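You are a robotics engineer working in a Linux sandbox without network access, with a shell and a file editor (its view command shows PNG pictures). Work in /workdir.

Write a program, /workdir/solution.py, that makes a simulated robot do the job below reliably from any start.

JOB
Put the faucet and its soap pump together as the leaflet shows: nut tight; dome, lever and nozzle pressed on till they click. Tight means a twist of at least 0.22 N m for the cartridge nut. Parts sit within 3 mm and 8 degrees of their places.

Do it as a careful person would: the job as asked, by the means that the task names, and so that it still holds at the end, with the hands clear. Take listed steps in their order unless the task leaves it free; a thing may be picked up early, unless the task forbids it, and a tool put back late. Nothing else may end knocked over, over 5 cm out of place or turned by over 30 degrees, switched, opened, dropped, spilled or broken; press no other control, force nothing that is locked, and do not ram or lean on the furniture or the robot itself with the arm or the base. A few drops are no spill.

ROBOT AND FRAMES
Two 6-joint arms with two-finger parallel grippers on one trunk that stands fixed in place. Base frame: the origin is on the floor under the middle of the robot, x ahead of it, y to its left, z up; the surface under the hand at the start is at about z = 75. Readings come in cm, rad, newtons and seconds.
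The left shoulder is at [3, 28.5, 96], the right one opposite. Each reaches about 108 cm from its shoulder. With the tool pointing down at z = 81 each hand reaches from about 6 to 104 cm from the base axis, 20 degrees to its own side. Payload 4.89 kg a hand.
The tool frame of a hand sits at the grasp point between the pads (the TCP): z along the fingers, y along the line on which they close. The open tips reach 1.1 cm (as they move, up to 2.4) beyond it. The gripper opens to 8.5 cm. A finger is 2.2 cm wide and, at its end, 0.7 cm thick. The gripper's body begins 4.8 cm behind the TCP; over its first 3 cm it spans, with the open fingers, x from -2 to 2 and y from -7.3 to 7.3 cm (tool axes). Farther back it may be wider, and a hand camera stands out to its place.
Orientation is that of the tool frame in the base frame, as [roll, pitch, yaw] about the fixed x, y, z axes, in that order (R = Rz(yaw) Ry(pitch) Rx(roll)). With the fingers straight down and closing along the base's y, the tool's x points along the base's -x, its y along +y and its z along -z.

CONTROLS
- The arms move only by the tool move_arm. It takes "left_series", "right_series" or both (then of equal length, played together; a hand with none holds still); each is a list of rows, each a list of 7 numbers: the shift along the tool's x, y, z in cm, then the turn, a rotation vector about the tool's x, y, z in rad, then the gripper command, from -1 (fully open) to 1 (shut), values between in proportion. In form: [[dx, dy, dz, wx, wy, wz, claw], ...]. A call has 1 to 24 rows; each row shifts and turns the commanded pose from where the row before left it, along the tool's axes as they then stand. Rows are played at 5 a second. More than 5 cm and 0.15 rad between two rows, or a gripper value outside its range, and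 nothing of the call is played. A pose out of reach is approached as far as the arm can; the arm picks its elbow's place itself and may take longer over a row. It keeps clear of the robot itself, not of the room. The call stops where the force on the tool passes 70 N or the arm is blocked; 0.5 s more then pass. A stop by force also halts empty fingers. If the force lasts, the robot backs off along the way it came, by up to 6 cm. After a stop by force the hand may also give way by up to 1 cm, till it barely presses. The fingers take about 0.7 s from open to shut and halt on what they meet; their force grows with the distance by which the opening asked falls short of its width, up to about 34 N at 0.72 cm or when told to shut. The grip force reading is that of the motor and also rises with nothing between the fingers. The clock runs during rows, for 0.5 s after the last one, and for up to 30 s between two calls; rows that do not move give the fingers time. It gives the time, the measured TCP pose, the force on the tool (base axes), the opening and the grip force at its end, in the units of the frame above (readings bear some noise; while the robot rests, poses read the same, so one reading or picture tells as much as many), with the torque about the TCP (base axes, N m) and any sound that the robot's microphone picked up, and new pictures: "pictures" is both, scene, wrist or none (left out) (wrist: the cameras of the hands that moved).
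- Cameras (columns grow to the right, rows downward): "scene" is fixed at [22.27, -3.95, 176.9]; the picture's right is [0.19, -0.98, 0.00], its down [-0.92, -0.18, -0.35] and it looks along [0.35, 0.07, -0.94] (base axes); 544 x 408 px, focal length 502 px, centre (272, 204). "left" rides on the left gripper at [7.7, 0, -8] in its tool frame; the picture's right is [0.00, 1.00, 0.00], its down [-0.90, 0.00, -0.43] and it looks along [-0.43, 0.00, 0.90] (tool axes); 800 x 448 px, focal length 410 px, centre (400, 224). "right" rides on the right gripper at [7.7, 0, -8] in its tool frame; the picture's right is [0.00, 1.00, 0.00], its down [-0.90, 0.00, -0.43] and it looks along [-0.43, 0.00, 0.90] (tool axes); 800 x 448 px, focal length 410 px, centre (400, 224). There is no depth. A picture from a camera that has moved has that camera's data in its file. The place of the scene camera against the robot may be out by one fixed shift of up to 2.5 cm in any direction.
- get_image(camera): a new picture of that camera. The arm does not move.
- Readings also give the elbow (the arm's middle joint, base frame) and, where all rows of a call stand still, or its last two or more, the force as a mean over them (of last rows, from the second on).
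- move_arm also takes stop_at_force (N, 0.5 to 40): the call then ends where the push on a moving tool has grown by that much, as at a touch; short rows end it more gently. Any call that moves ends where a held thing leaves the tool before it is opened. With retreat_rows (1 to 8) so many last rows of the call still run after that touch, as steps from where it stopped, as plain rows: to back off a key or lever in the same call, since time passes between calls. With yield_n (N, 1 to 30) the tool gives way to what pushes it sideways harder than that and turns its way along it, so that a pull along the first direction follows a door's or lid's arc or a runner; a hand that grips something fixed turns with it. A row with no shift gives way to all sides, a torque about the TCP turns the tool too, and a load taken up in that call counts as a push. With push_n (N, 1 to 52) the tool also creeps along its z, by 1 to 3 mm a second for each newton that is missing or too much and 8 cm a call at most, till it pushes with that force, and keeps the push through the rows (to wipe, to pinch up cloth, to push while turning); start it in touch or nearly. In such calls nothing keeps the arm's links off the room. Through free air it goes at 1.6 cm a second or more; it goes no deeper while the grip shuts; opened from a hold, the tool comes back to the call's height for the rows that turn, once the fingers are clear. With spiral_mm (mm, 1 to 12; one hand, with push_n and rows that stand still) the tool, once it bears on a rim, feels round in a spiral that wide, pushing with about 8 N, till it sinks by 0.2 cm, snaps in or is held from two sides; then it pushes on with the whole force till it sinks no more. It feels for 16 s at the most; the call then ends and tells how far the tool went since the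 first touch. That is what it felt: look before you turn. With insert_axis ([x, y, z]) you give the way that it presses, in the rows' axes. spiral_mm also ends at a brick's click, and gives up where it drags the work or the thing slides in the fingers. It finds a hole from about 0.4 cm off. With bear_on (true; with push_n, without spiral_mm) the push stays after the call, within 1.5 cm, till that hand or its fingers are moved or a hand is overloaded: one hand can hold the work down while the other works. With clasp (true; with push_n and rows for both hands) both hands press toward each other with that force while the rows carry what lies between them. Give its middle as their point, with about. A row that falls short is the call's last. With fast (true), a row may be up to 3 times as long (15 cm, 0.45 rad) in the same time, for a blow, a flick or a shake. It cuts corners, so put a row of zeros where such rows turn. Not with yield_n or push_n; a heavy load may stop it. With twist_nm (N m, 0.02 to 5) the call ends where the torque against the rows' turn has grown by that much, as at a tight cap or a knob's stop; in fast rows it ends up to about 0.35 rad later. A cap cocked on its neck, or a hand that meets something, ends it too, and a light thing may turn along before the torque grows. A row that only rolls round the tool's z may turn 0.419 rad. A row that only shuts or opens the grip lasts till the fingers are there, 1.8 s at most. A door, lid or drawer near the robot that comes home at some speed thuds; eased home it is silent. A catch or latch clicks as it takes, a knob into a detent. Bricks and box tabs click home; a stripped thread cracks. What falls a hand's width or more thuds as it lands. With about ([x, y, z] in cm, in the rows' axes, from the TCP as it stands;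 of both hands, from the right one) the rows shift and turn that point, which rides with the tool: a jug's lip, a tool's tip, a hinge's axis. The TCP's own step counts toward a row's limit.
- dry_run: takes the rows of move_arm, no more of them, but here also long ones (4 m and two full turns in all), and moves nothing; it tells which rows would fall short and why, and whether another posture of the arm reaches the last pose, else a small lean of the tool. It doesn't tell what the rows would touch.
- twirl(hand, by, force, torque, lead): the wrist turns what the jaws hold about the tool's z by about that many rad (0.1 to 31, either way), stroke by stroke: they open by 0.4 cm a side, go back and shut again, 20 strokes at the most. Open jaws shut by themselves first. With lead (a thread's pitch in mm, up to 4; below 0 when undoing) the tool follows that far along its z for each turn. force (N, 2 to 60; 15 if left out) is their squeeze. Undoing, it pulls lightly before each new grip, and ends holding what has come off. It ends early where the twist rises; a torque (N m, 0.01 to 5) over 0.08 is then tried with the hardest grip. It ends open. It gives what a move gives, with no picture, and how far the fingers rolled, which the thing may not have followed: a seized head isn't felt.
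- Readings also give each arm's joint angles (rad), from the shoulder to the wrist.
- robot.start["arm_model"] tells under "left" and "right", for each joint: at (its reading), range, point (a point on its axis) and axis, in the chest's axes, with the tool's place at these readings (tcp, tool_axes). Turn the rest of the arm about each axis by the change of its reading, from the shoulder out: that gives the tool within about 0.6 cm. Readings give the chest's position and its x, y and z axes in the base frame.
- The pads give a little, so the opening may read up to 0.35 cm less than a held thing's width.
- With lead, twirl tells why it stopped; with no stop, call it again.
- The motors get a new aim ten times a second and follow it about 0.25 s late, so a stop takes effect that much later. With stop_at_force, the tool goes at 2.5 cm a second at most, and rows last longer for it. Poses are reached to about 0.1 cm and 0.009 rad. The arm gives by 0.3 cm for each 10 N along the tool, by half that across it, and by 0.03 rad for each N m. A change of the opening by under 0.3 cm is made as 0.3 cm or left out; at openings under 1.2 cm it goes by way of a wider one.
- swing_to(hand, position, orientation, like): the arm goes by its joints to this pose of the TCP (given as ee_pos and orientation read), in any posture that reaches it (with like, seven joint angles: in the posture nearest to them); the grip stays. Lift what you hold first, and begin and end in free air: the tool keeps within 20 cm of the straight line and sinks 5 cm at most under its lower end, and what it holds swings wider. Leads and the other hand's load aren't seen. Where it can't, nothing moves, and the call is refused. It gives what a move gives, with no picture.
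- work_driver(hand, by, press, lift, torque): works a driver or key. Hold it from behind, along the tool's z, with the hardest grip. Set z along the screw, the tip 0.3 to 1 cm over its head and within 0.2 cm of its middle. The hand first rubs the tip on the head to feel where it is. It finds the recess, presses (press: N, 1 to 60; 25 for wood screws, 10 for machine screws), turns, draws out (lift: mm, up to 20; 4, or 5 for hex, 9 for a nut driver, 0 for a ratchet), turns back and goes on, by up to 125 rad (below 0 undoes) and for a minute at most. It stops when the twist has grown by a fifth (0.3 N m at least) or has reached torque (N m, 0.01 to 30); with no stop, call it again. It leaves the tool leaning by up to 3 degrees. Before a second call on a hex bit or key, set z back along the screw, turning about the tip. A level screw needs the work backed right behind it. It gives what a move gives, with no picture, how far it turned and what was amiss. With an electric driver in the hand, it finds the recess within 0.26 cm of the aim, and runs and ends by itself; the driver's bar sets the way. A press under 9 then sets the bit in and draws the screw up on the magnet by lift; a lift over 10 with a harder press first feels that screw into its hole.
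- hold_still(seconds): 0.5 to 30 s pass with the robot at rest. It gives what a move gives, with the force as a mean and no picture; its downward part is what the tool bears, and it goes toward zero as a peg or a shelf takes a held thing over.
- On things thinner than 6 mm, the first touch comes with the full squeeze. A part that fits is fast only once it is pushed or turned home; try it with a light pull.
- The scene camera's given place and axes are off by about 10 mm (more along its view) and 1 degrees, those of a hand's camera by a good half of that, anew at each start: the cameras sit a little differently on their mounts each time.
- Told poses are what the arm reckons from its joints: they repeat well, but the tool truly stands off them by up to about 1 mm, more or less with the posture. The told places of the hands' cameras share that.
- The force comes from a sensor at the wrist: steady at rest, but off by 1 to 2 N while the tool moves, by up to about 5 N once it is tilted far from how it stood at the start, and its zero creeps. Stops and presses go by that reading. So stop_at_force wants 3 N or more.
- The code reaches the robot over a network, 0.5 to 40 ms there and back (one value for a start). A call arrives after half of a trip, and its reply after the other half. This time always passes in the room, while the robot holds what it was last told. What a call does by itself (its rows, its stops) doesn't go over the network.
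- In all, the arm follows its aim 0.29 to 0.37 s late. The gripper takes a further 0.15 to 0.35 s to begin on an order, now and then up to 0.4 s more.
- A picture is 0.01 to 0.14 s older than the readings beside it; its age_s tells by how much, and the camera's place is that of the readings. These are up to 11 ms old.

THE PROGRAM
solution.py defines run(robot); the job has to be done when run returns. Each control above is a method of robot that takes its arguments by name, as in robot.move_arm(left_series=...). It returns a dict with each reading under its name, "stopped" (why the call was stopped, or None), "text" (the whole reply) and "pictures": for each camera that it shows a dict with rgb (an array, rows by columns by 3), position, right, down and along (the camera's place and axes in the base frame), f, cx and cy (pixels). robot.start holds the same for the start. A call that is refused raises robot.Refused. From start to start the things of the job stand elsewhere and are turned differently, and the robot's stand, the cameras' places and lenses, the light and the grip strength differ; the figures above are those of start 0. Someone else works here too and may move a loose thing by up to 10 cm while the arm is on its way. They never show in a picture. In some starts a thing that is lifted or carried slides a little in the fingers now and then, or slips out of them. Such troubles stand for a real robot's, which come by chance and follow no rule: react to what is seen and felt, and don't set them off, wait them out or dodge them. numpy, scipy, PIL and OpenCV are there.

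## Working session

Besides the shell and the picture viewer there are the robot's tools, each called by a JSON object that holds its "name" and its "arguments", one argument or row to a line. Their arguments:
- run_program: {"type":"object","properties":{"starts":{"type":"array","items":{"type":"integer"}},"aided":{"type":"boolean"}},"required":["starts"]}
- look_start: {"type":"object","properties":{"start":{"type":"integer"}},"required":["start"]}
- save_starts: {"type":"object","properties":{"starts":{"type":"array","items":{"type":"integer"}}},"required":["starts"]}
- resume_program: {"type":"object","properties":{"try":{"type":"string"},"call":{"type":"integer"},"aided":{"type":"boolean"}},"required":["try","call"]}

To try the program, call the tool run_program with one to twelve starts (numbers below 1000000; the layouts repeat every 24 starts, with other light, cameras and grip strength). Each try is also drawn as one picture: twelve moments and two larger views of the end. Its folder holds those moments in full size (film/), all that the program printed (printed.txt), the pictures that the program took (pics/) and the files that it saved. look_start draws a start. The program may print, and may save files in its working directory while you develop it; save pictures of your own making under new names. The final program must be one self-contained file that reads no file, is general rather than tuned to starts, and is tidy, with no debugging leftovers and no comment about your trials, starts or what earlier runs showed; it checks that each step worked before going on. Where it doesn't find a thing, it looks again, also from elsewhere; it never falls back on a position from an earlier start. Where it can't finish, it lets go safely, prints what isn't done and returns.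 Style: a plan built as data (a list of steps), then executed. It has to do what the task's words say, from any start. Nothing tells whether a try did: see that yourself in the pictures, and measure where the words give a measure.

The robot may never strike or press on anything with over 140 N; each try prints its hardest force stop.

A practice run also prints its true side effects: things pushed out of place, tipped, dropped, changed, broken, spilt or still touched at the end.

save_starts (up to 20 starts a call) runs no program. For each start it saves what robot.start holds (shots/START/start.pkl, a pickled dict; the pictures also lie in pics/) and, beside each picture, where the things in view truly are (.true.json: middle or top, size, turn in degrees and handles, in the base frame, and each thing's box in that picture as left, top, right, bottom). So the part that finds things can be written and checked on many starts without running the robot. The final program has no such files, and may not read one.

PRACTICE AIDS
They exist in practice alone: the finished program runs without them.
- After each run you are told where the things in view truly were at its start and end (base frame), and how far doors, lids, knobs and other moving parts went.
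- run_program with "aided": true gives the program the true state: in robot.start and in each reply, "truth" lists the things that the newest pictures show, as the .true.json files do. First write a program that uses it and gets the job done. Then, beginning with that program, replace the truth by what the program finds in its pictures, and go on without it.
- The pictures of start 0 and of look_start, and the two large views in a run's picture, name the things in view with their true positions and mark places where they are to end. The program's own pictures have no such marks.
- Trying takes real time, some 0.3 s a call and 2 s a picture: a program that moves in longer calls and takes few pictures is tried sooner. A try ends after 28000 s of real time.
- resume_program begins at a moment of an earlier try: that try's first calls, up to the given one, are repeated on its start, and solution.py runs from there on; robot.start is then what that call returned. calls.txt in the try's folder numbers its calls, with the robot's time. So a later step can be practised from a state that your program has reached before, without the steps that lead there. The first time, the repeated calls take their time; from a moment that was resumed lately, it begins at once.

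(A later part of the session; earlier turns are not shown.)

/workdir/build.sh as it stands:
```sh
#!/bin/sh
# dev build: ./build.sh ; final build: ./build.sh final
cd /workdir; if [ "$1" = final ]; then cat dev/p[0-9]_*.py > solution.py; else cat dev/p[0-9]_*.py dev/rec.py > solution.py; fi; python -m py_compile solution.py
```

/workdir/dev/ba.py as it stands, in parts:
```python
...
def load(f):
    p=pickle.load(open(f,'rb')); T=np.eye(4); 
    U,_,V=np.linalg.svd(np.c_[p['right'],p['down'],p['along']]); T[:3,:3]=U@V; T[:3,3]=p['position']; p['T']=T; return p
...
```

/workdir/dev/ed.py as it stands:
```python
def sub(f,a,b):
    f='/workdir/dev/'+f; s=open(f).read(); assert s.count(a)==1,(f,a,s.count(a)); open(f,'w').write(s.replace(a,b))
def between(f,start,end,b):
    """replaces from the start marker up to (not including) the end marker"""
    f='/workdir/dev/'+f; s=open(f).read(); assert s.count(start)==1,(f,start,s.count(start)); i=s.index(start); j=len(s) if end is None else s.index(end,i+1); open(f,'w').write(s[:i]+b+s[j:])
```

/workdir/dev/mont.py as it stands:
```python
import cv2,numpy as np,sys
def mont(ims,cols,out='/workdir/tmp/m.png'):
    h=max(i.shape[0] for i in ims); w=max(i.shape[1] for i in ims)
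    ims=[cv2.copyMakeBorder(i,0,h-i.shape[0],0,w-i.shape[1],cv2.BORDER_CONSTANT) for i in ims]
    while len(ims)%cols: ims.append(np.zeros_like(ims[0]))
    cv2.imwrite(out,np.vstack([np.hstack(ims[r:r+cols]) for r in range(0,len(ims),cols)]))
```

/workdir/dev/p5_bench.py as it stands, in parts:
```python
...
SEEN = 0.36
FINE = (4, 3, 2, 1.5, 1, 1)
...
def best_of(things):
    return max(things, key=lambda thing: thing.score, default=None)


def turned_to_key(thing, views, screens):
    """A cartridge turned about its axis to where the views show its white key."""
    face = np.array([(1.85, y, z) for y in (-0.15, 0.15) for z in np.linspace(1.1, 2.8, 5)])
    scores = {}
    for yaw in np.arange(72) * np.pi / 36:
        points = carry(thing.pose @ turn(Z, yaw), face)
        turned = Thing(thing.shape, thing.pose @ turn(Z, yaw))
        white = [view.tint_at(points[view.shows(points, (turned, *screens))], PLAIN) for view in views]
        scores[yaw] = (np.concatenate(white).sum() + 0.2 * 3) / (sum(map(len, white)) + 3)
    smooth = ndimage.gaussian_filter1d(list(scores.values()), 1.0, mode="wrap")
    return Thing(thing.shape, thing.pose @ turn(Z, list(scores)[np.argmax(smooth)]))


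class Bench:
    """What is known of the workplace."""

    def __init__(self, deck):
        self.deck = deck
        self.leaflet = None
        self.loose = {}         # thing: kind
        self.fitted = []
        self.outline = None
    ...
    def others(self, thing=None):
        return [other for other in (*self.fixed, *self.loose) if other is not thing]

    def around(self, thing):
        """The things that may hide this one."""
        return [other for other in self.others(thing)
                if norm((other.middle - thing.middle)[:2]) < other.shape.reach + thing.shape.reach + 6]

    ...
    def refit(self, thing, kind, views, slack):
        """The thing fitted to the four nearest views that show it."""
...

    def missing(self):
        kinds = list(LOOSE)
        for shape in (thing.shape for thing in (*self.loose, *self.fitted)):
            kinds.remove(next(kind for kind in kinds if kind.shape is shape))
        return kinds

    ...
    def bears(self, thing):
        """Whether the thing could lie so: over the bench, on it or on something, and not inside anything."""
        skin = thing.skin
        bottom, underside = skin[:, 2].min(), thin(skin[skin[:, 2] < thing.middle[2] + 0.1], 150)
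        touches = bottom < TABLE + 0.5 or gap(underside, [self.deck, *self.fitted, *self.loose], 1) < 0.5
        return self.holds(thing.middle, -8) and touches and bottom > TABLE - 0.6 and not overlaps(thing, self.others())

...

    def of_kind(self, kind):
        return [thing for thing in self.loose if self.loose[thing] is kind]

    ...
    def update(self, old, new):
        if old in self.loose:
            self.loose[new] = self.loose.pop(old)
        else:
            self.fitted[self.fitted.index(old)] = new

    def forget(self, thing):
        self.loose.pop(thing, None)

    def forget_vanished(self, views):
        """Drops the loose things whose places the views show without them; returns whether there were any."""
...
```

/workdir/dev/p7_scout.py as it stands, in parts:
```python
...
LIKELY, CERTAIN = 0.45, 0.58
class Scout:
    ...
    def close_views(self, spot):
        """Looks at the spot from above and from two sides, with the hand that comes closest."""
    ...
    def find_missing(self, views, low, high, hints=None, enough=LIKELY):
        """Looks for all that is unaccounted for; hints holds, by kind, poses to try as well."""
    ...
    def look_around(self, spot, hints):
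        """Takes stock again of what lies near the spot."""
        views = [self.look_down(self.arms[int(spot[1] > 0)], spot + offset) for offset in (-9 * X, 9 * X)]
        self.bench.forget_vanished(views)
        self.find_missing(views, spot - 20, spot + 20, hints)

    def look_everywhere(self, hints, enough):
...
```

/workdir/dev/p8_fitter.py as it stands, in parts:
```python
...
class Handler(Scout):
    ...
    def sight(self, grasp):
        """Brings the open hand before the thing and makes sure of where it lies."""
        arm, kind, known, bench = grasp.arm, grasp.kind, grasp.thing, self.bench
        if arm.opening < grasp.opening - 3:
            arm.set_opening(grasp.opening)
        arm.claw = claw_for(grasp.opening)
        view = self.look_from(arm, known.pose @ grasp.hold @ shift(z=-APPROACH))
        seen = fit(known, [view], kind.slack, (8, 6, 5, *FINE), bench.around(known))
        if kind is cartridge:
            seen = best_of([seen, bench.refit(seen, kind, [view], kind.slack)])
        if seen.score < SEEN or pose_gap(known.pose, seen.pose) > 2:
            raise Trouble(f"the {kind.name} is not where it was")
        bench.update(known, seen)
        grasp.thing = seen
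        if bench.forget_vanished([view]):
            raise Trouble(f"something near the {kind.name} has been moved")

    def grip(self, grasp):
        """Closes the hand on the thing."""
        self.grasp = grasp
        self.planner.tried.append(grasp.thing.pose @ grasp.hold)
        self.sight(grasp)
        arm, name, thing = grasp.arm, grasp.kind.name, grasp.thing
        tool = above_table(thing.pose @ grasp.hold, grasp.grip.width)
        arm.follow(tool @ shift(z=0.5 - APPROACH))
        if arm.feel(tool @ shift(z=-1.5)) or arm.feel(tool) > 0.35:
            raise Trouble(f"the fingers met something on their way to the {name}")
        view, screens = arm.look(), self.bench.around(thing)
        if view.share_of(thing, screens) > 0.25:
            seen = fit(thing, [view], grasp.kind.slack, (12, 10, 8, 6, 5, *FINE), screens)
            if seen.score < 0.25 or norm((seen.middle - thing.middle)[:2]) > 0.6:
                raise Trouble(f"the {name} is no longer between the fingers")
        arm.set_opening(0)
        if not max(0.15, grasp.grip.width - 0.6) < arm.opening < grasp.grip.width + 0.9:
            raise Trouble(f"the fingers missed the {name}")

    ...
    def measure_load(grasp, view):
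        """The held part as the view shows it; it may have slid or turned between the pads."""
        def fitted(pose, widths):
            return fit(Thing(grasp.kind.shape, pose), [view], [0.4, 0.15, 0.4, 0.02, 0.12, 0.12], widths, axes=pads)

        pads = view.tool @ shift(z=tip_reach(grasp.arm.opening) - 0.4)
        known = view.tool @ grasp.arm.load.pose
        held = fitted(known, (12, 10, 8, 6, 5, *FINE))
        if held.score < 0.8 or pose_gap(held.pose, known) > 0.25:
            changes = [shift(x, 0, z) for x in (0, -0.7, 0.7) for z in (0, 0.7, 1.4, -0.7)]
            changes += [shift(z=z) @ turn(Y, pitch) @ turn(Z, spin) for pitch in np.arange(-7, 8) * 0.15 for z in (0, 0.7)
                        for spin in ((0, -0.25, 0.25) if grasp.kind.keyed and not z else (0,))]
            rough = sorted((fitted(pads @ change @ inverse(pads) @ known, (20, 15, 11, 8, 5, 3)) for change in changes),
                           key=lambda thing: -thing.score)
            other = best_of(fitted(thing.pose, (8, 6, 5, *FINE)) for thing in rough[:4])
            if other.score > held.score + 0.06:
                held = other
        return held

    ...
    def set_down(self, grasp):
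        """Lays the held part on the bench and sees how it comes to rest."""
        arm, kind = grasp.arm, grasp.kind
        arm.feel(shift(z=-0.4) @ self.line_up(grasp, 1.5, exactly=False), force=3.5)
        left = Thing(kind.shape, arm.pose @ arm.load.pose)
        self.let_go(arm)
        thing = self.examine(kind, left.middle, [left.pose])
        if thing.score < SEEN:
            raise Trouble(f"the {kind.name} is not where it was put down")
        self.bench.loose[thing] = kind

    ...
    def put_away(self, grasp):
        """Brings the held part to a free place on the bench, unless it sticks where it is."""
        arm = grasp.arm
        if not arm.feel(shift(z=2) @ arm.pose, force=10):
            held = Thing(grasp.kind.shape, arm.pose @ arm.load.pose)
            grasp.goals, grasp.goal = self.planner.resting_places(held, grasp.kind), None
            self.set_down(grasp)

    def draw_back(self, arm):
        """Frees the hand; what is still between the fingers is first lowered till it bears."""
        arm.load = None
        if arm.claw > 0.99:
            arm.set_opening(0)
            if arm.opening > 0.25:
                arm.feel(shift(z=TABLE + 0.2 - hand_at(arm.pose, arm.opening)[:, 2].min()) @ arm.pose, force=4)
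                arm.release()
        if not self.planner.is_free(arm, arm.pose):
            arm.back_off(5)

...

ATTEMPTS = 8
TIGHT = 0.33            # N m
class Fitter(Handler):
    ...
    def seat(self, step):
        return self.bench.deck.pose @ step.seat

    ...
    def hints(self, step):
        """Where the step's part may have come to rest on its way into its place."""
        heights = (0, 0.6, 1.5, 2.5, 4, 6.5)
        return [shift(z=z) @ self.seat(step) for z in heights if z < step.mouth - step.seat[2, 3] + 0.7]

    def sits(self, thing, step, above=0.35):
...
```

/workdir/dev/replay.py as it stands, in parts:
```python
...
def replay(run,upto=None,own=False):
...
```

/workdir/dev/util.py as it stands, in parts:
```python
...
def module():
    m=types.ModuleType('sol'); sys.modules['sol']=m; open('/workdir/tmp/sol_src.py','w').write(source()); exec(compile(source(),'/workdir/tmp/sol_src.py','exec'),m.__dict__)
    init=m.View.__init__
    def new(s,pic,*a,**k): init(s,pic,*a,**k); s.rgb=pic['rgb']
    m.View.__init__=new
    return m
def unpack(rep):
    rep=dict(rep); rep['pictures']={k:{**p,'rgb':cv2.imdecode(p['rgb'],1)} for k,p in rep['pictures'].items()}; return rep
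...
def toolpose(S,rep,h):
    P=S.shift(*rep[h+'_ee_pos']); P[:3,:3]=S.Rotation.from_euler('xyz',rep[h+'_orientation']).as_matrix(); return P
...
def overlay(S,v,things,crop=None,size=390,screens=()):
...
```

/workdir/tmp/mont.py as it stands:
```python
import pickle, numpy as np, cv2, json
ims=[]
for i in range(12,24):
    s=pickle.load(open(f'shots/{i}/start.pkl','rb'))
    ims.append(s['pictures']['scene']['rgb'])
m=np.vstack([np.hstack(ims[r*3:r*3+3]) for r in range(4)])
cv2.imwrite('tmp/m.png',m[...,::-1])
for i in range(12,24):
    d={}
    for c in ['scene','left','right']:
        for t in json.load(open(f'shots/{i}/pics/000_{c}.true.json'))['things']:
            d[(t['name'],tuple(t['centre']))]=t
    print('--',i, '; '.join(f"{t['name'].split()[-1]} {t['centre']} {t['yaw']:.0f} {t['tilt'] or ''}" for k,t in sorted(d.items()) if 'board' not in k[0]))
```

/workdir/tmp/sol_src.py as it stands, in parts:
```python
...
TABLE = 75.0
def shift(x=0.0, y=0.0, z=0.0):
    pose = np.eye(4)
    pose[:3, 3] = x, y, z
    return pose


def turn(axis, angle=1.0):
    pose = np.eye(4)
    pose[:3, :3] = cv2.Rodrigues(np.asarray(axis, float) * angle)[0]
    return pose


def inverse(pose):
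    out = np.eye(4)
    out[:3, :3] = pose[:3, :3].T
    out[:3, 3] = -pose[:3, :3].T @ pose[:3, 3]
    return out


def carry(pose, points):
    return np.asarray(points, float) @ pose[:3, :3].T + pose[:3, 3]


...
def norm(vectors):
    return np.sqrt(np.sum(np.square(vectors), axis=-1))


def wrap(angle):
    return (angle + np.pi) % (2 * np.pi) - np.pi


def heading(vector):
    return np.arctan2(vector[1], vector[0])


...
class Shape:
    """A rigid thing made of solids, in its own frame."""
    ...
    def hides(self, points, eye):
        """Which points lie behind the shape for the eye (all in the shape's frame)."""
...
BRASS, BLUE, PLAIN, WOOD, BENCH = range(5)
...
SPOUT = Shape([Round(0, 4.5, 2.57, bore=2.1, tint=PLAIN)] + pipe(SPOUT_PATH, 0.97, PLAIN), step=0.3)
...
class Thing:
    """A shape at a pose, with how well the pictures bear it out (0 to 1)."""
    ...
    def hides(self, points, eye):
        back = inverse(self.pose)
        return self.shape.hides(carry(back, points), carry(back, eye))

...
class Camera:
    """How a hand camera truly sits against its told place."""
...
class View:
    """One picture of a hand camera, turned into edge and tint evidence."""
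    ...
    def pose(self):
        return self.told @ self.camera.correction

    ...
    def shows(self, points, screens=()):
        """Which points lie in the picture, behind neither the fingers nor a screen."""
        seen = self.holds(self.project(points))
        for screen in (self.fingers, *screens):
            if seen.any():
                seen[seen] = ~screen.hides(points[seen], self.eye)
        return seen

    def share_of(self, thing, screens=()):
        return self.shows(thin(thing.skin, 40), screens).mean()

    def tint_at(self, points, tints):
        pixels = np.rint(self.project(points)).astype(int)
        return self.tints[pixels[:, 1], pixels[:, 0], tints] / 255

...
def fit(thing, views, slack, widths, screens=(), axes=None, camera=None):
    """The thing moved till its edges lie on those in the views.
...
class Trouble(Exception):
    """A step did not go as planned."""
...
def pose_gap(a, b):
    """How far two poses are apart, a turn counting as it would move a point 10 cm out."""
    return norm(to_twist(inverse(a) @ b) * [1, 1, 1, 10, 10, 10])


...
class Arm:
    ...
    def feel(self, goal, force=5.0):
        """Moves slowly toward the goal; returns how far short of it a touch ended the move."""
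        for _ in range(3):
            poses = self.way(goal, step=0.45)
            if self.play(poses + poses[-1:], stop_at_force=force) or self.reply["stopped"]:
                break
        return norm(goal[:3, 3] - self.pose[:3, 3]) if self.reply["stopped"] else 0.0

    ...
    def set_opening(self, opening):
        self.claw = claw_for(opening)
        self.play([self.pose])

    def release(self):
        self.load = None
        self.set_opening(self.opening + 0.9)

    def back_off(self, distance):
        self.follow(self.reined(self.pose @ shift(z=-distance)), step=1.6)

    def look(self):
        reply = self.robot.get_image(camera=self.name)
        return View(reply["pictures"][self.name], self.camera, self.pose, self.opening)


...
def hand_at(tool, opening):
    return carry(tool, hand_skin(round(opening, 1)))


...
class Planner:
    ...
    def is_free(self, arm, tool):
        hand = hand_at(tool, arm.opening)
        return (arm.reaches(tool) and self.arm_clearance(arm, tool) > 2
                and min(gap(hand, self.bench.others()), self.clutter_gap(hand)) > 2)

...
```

View /workdir/tmp/m.png

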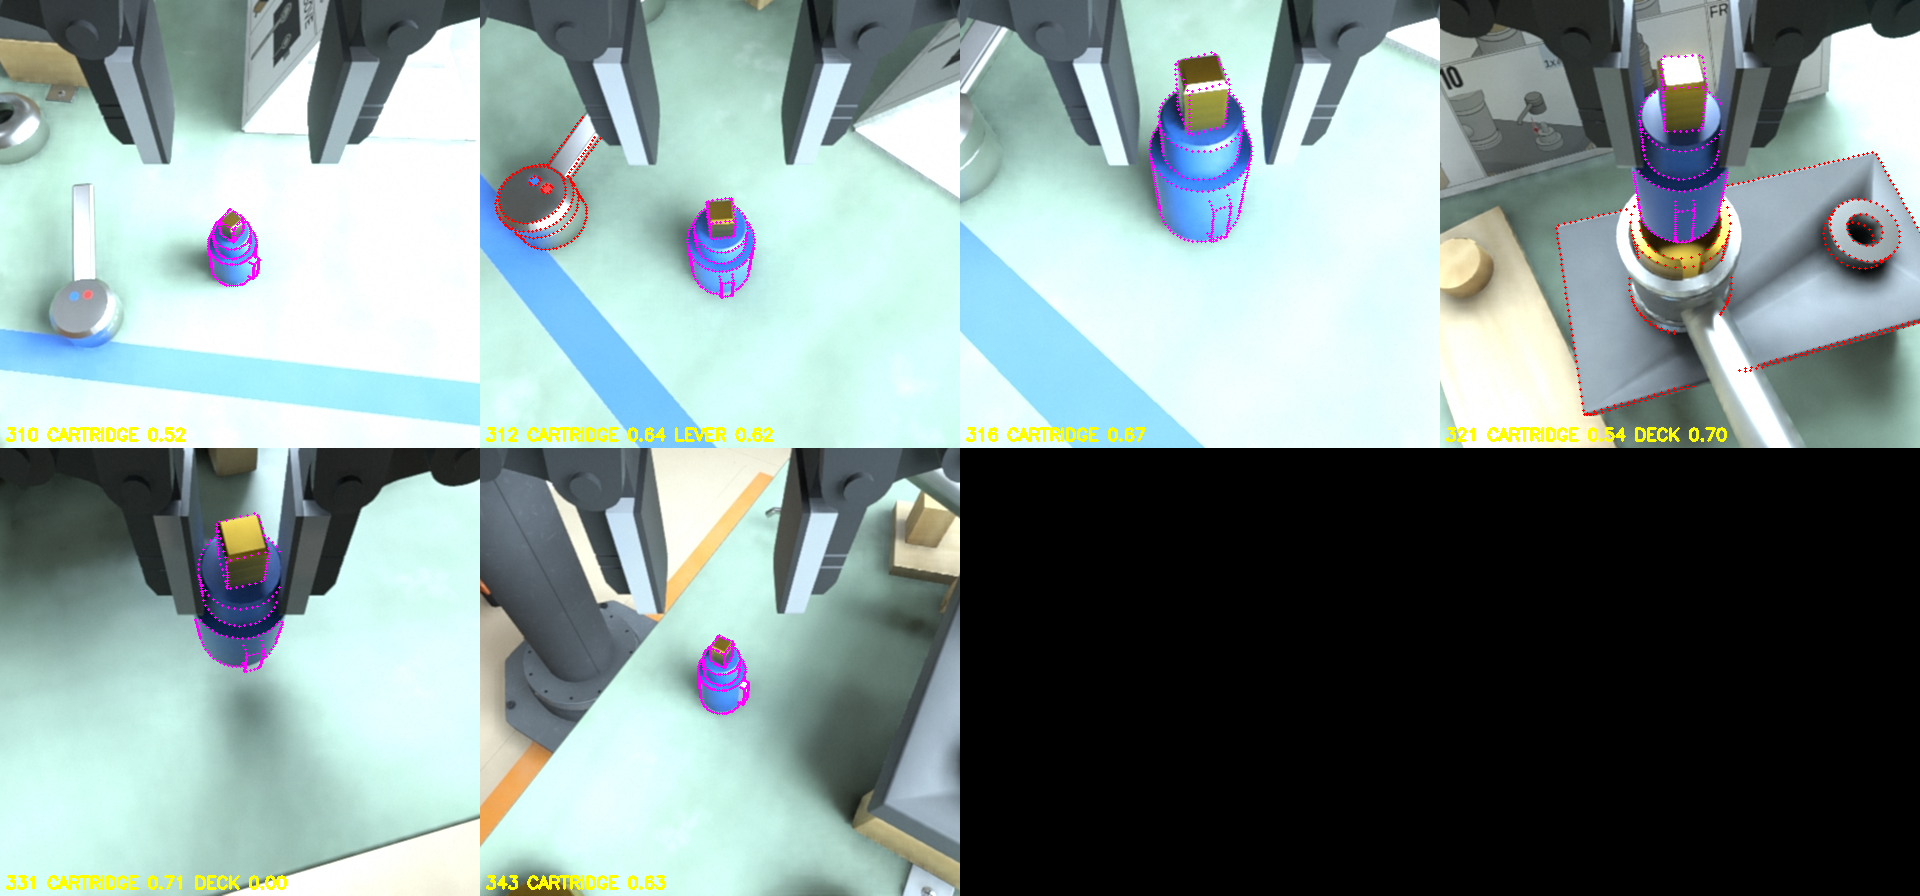

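```bash
cd /workdir/dev; python - <<'E'
from ed import *
between('p5_bench.py','def turned_to_key','class Bench:','''def turned_to_key(thing, views, screens):
    """A cartridge turned about its axis to where the views show its white key against its blue body."""
    face = np.array([(1.85, y, z) for y in (-0.15, 0.15) for z in np.linspace(1.1, 2.8, 5)])
    body = Thing(Shape(thing.shape.solids[:1]), thing.pose)
    yaws, scores = np.arange(-36, 36) * np.pi / 36, []
    for yaw in yaws:
        points, white = carry(thing.pose @ turn(Z, yaw), face), []
        for view in views:
            seen = points[view.shows(points, (body, *screens))]
            backed = body.hides(seen + 4 * (seen - view.eye) / norm(seen - view.eye)[:, None], view.eye)
            white += list(view.tint_at(seen, PLAIN)[backed | (view.tint_at(seen, BENCH) > 0.8)])
        unseen = 0.35 if abs(yaw) < 0.1 else 0.2
        scores.append((sum(white) + 3 * unseen) / (len(white) + 3))
    return Thing(thing.shape, thing.pose @ turn(Z, yaws[np.argmax(ndimage.gaussian_filter1d(scores, 1.0, mode="wrap"))]))


''')
sub('p5_bench.py','''    def missing(self):
''','''    def swivelled(self, known, views):
        """A fitted part, turned about its axis to where the views show it."""
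        starts = (Thing(known.shape, known.pose @ turn(Z, spin)) for spin in np.arange(-10, 11) * 0.13)
        return best_of(fit(start, views, (0.05, 0.05, 0.05, 0.005, 0.005, 0.2), (7, 6, 5, *FINE), self.around(known),
                           known.pose) for start in starts if any(view.share_of(start) > 0.7 for view in views)) or known

    def missing(self):
''')
sub('p5_bench.py','''    def of_kind(self, kind):
''','''    def fitted_as(self, kind):
        return [thing for thing in self.fitted if thing.shape is kind.shape]

    def of_kind(self, kind):
''')
E
grep -n "thing.shape is\|shape is step" p*.py
```

```text
p5_bench.py:130:        return [thing for thing in self.fitted if thing.shape is kind.shape]
p8_fitter.py:218:        for thing in (thing for thing in self.bench.fitted if thing.shape is SPOUT):
p8_fitter.py:354:            known = next(thing for thing in bench.fitted if thing.shape is step.kind.shape)
```

```bash
cd /workdir/dev; python - <<'E'
from ed import *
between('p5_bench.py','    def swivelled','    def missing','''    def swivelled(self, known, views):
        """A fitted part, turned about its axis to where the views show it."""
        starts = [Thing(known.shape, known.pose @ turn(Z, spin)) for spin in np.arange(-10, 11) * 0.13]
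        slack, screens = (0.05, 0.05, 0.05, 0.005, 0.005, 0.2), self.around(known)
        return best_of([starts[10], *(fit(start, views, slack, (7, 6, 5, *FINE), screens, known.pose) for start in starts
                                      if any(view.share_of(start) > 0.6 for view in views))])

''')
sub('p8_fitter.py',"for thing in (thing for thing in self.bench.fitted if thing.shape is SPOUT):","for thing in self.bench.fitted_as(spout):")
between('p8_fitter.py',"            known = next(thing for thing in bench.fitted","            if thing.score < SEEN:\n                raise Trouble(f\"the {step.kind.name} is not seen","""            known, = bench.fitted_as(step.kind)
            thing = bench.swivelled(known, self.close_views(known.middle))
""")
sub('p7_scout.py',"""        self.bench.forget_vanished(views)
        self.find_missing(views, spot - 20, spot + 20, hints)
""","""        for known in self.bench.fitted_as(spout):
            seen = self.bench.swivelled(known, views)
            if seen.score > LIKELY:
                self.bench.update(known, seen)
        self.bench.forget_vanished(views)
        self.find_missing(views, spot - 20, spot + 20, hints)
""")
between('p8_fitter.py',"        if kind is cartridge:\n            seen = best_of","    def grip(self","""        if kind is cartridge and grasp.fitting:
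            seen = bench.refit(seen, kind, [view], kind.slack)
        if seen.score < SEEN or norm(seen.middle - known.middle) > 2:
            raise Trouble(f"the {kind.name} is not where it was")
        bench.update(known, seen)
        grasp.thing = seen
        if bench.forget_vanished([view]) or pose_gap(known.pose, seen.pose) > 2:
            self.grasp, self.spot = None, seen.middle
            raise Trouble(f"the {kind.name} or something near it lies differently than it seemed")

""")
sub('p8_fitter.py',"for z in (0, 0.7, 1.4, -0.7)]","for z in (0, 0.7, 1.4, 2.1, -0.7)]")
between('p8_fitter.py',"    def draw_back","# ------------------------------------------------------------------------------------- assembling" if False else "\n\n# ---","""    def regain(self, grasp):
        \"\"\"Sees whether a part that has slipped still hangs between the fingers, and how.\"\"\"
        arm = grasp.arm
        arm.set_opening(0)
        if arm.opening > 0.25:
            arm.load, arm.load_width = Thing(grasp.kind.shape, inverse(grasp.hold)), arm.opening
            held = self.measure_load(grasp, arm.look())
            arm.load = Thing(held.shape, inverse(arm.pose) @ held.pose) if held.score > SEEN else None

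    def draw_back(self, arm):
        \"\"\"Frees the hand; what is still between the fingers is first lowered till it bears.\"\"\"
        arm.load = None
        if arm.claw > 0.99:
            arm.set_opening(0)
            if arm.opening > 0.25:
                arm.feel(shift(z=TABLE + 0.2 - hand_at(arm.pose, arm.opening)[:, 2].min()) @ arm.pose, force=4)
                arm.release()
        if not self.planner.is_free(arm, arm.pose):
            arm.back_off(5)

    def empty_hands(self):
        \"\"\"Ends the grasp under way, whatever has become of it.\"\"\"
        grasp = self.grasp
        if grasp and grasp.arm.claw > 0.99 and grasp.thing not in self.bench.others():
            with contextlib.suppress(Trouble):
                if not grasp.arm.load:
                    self.regain(grasp)
                if grasp.arm.load:
                    self.put_away(grasp)
        if self.grasp:
            self.grasp = None
            self.bench.forget(grasp.thing)
            self.draw_back(grasp.arm)
""")
sub('p8_fitter.py',"ATTEMPTS = 8","ATTEMPTS = 12")
sub('p8_fitter.py',"""        return [shift(z=z) @ self.seat(step) for z in heights if z < step.mouth - step.seat[2, 3] + 0.7]
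""","""        spins = np.arange(-5, 6) * 0.12 if step.kind in (spout, nozzle) else ()
        return ([shift(z=z) @ self.seat(step) for z in heights if z < step.mouth - step.seat[2, 3] + 0.7]
                + [self.seat(step) @ turn(Z, spin) for spin in spins if spin])
""")
E
sed -n '/def regain/,/^ATTEMPTS/p' p8_fitter.py | tail -22
cat > t22.py <<'E'
# key finding on logged views
from util import *
S=module()
def views(run,calls):
    d=f'/workdir/runs/{run}'; log=pickle.load(open(d+'/log.pkl','rb')); fits=pickle.load(open(d+'/fits.pkl','rb')); out=[]
    for c in calls:
        n,k,r=log[c]; r=unpack(r); h=k['camera']; last=[x[2] for x in log[:c] if 'left_ee_pos' in x[2]][-1]
        cam=S.Camera(); cam.correction=[f for f in fits if log[f['call']][1].get('camera')==h][-1]['corr']
        out.append(S.View(r['pictures'][h],cam,toolpose(S,last,h),last[h+'_grip_width']))
    return out,[f for f in fits if f['call']==calls[-1] and f['shape']=='CARTRIDGE'][-1]['pose']
for run,calls in (('022_start40',[306,308,310]),('022_start40',[312]),('022_start40',[339,341,343]),('022_start40',[149]),('022_start40',[161]),('022_start40',[155,157,159]),('021_start29',[133])):
    vs,p=views(run,calls); t0=time.time(); t=S.turned_to_key(S.Thing(S.CARTRIDGE,p),vs,[])
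    print(calls,np.degrees(S.heading(p[:3,0])).round(),'->',np.degrees(S.heading(t.pose[:3,0])).round(),round(time.time()-t0,2))
E
python t22.py
```

```text
                arm.release()
        if not self.planner.is_free(arm, arm.pose):
            arm.back_off(5)

    def empty_hands(self):
        """Ends the grasp under way, whatever has become of it."""
        grasp = self.grasp
        if grasp and grasp.arm.claw > 0.99 and grasp.thing not in self.bench.others():
            with contextlib.suppress(Trouble):
                if not grasp.arm.load:
                    self.regain(grasp)
                if grasp.arm.load:
                    self.put_away(grasp)
        if self.grasp:
            self.grasp = None
            self.bench.forget(grasp.thing)
            self.draw_back(grasp.arm)


# ----------------------------------------------------------------------------------- assembling

ATTEMPTS = 12
[306, 308, 310] -29.0 -> -24.0 0.24
[312] -37.0 -> 143.0 0.07
[339, 341, 343] 0.0 -> -5.0 0.23
[149] 83.0 -> 78.0 0.07
[161] 176.0 -> -179.0 0.07
[155, 157, 159] 177.0 -> -8.0 0.22
[133] -121.0 -> -116.0 0.07
```

```bash
cd /workdir/dev; cat >> t22.py <<'E'
ims=[]
for calls in ([306,308,310],[155,157,159]):
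    vs,p=views('022_start40',calls); t=S.Thing(S.CARTRIDGE,p)
    for v in vs:
        ims.append(overlay(S,v,[t],crop=5,size=260))
        rgb=v.rgb; v.rgb=np.dstack([v.tints[...,S.PLAIN],v.tints[...,S.BENCH],v.tints[...,S.BLUE]]); v.outline=lambda *a:(np.zeros((0,3)),0); ims.append(overlay(S,v,[t],crop=5,size=260))
mont(ims,6)
E
python t22.py >/dev/null
```

```text
(no output)
```

View /workdir/tmp/m.png

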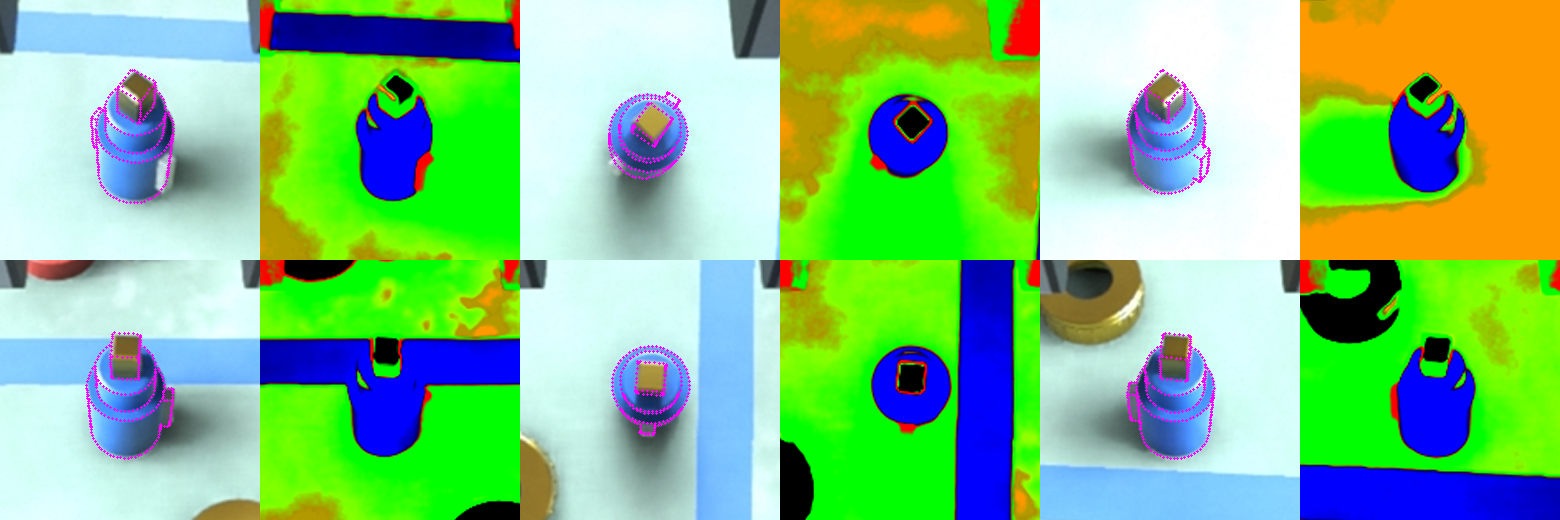

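```bash
cd /workdir/dev; python - <<'E'
from ed import *
between('p5_bench.py','def turned_to_key','class Bench:','''def turned_to_key(thing, views, screens):
    """A cartridge turned about its axis to where the views show its white key."""
    key = np.array([(1.68, y, z) for y in (-0.1, 0.1) for z in np.linspace(1.1, 2.8, 5)])
    body = Thing(Shape(thing.shape.solids[:1]), thing.pose)
    yaws, scores = np.arange(-36, 36) * np.pi / 36, []
    for yaw in yaws:
        points, white = carry(thing.pose @ turn(Z, yaw), key), []
        for view in views:
            seen = points[view.shows(points, (body, *screens))]
            on_body = body.hides(1.3 * seen - 0.3 * view.eye, view.eye)
            white += list(np.maximum(view.tint_at(seen, PLAIN) - 1.5 * view.tint_at(seen, BENCH) * ~on_body, 0))
        scores.append((sum(white) + 0.6 + 0.4 * np.exp(-(yaw / 0.15) ** 2)) / (len(white) + 3))
    return Thing(thing.shape, thing.pose @ turn(Z, yaws[np.argmax(ndimage.gaussian_filter1d(scores, 1.0, mode="wrap"))]))


''')
E
cat > t22.py <<'E'
# key finding on logged survey views and sight views against the truth
from util import *
import re
S=module()
def views(log,fits,calls):
    out=[]
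    for c in calls:
        n,k,r=log[c]; r=unpack(r); h=k['camera']; last=[x[2] for x in log[:c] if 'left_ee_pos' in x[2]][-1]
        cam=S.Camera(); fs=[f for f in fits if log[f['call']][1].get('camera')==h]
        if not fs: continue
        cam.correction=fs[-1]['corr']
        out.append(S.View(r['pictures'][h],cam,toolpose(S,last,h),last[h+'_grip_width']))
    return out
deg=lambda p:np.degrees(S.heading(p[:3,0])).round()
d='/workdir/runs/022_start40'; log=pickle.load(open(d+'/log.pkl','rb')); fits=pickle.load(open(d+'/fits.pkl','rb'))
for calls in ([306,308,310],[312],[339,341,343],[149],[161],[155,157,159]):
    p=[f for f in fits if f['call']==calls[-1] and f['shape']=='CARTRIDGE'][-1]['pose']
    print(calls,deg(p),'->',deg(S.turned_to_key(S.Thing(S.CARTRIDGE,p),views(log,fits,calls),[]).pose))
for d in sorted(glob.glob('/workdir/runs/021*'))+['/workdir/runs/022_start40']:
    log=pickle.load(open(d+'/log.pkl','rb')); fits=pickle.load(open(d+'/fits.pkl','rb'))
    fs=[f for f in fits if f['shape']=='CARTRIDGE' and f['score']>.55 and f['pose'][2,3]<75.5]; f=fs[1]; p=f['pose']
    sv=views(log,fits,[c for c in range(1,46) if log[c][0]=='get_image'])
    t=S.Thing(S.CARTRIDGE,p@S.turn(S.Z,2.0)); a=S.turned_to_key(t,sv,[]); b=S.turned_to_key(t,views(log,fits,[f['call']]),[])
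    print(d[-8:],deg(p),'survey',deg(a.pose),'sight',deg(b.pose))
E
python t22.py
```

```text
[306, 308, 310] -29.0 -> 136.0
[312] -37.0 -> 143.0
[339, 341, 343] 0.0 -> -10.0
[149] 83.0 -> -177.0
[161] 176.0 -> -179.0
[155, 157, 159] 177.0 -> 177.0
start108 -25.0 survey -25.0 sight -25.0
_start29 -90.0 survey -85.0 sight -90.0
_start30 -123.0 survey -124.0 sight -124.0
_start32 -122.0 survey -117.0 sight -112.0
_start34 -3.0 survey -178.0 sight -3.0
_start35 -148.0 survey -153.0 sight -148.0
_start37 -114.0 survey -99.0 sight -114.0
_start38 -35.0 survey -30.0 sight -35.0
_start39 -129.0 survey -115.0 sight -130.0
_start95 -3.0 survey 121.0 sight 136.0
_start40 175.0 survey -165.0 sight -175.0
```

```bash
cd /workdir/dev; cat > t23.py <<'E'
from replay import *
for run,truth in zip(sys.argv[1::2],sys.argv[2::2]):
    S,f,fr,views=replay(run,45)
    c,=f.bench.of_kind(S.cartridge); print(run,'truth',np.degrees(S.wrap(np.radians(float(truth)-90))).round(),'found',np.degrees(S.heading(c.pose[:3,0])).round(),round(c.score,2),len(f.bench.loose),'min score',round(min(t.score for t in f.bench.loose),2))
E
(python t23.py 021_start34 87 021_start37 -24 021_start108 66 & python t23.py 021_start39 -40 021_start95 -143 022_start40 -94; wait)
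```

```text
021_start34 truth -3.0 found -159.0 0.55 11 min score 0.55
021_start37 truth -114.0 found -114.0 0.67 11 min score 0.47
021_start108 truth -24.0 found -24.0 0.7 11 min score 0.49
021_start39 truth -130.0 found -129.0 0.7 11 min score 0.52
021_start95 truth 127.0 found 121.0 0.61 11 min score 0.5
022_start40 truth 176.0 found 179.0 0.57 11 min score 0.51
```

```bash
cd /workdir/dev; cat > t24.py <<'E'
from replay import *
S,f,fr,views=replay('021_start34',45)
c,=f.bench.of_kind(S.cartridge); ims=[]
for v in f.views:
    if v.share_of(c,f.bench.around(c))>0.3:
        ims.append(overlay(S,v,[c],crop=5,size=190,screens=f.bench.around(c)))
        v.rgb=np.dstack([v.tints[...,S.PLAIN],v.tints[...,S.BENCH],v.tints[...,S.BLUE]]); v.outline=lambda *a:(np.zeros((0,3)),0); ims.append(overlay(S,v,[c],crop=5,size=190))
mont(ims,8)
E
python t24.py
```

```text
(no output)
```

View /workdir/tmp/m.png

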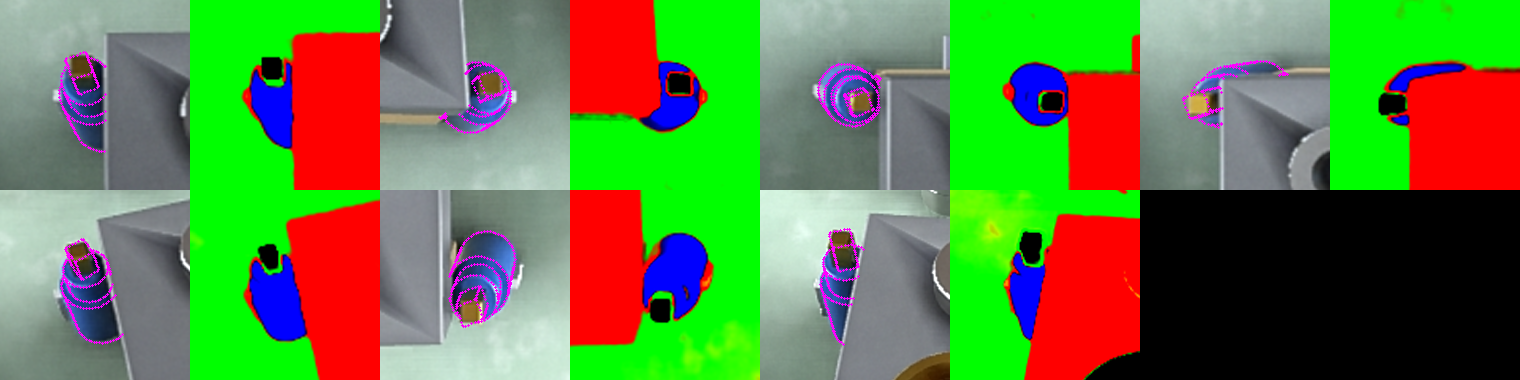

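```bash
cd /workdir/dev; python - <<'E'
from ed import *
sub('p5_bench.py',"""        points, white = carry(thing.pose @ turn(Z, yaw), key), []
        for view in views:
            seen = points[view.shows(points, (body, *screens))]
""","""        points, beyond = (carry(thing.pose @ turn(Z, yaw), key + out * X) for out in (0, 0.6))
        white = []
        for view in views:
            seen = points[view.shows(points, (body, *screens)) & view.shows(beyond, screens)]
""")
E
(python t23.py 021_start34 87 021_start37 -24  & python t23.py 021_start95 -143 022_start40 -94; wait); cd ..; ./build.sh
```

```text
021_start34 truth -3.0 found -159.0 0.55 11 min score 0.55
021_start37 truth -114.0 found -114.0 0.67 11 min score 0.47
021_start95 truth 127.0 found 121.0 0.61 11 min score 0.5
022_start40 truth 176.0 found 179.0 0.57 11 min score 0.51
```

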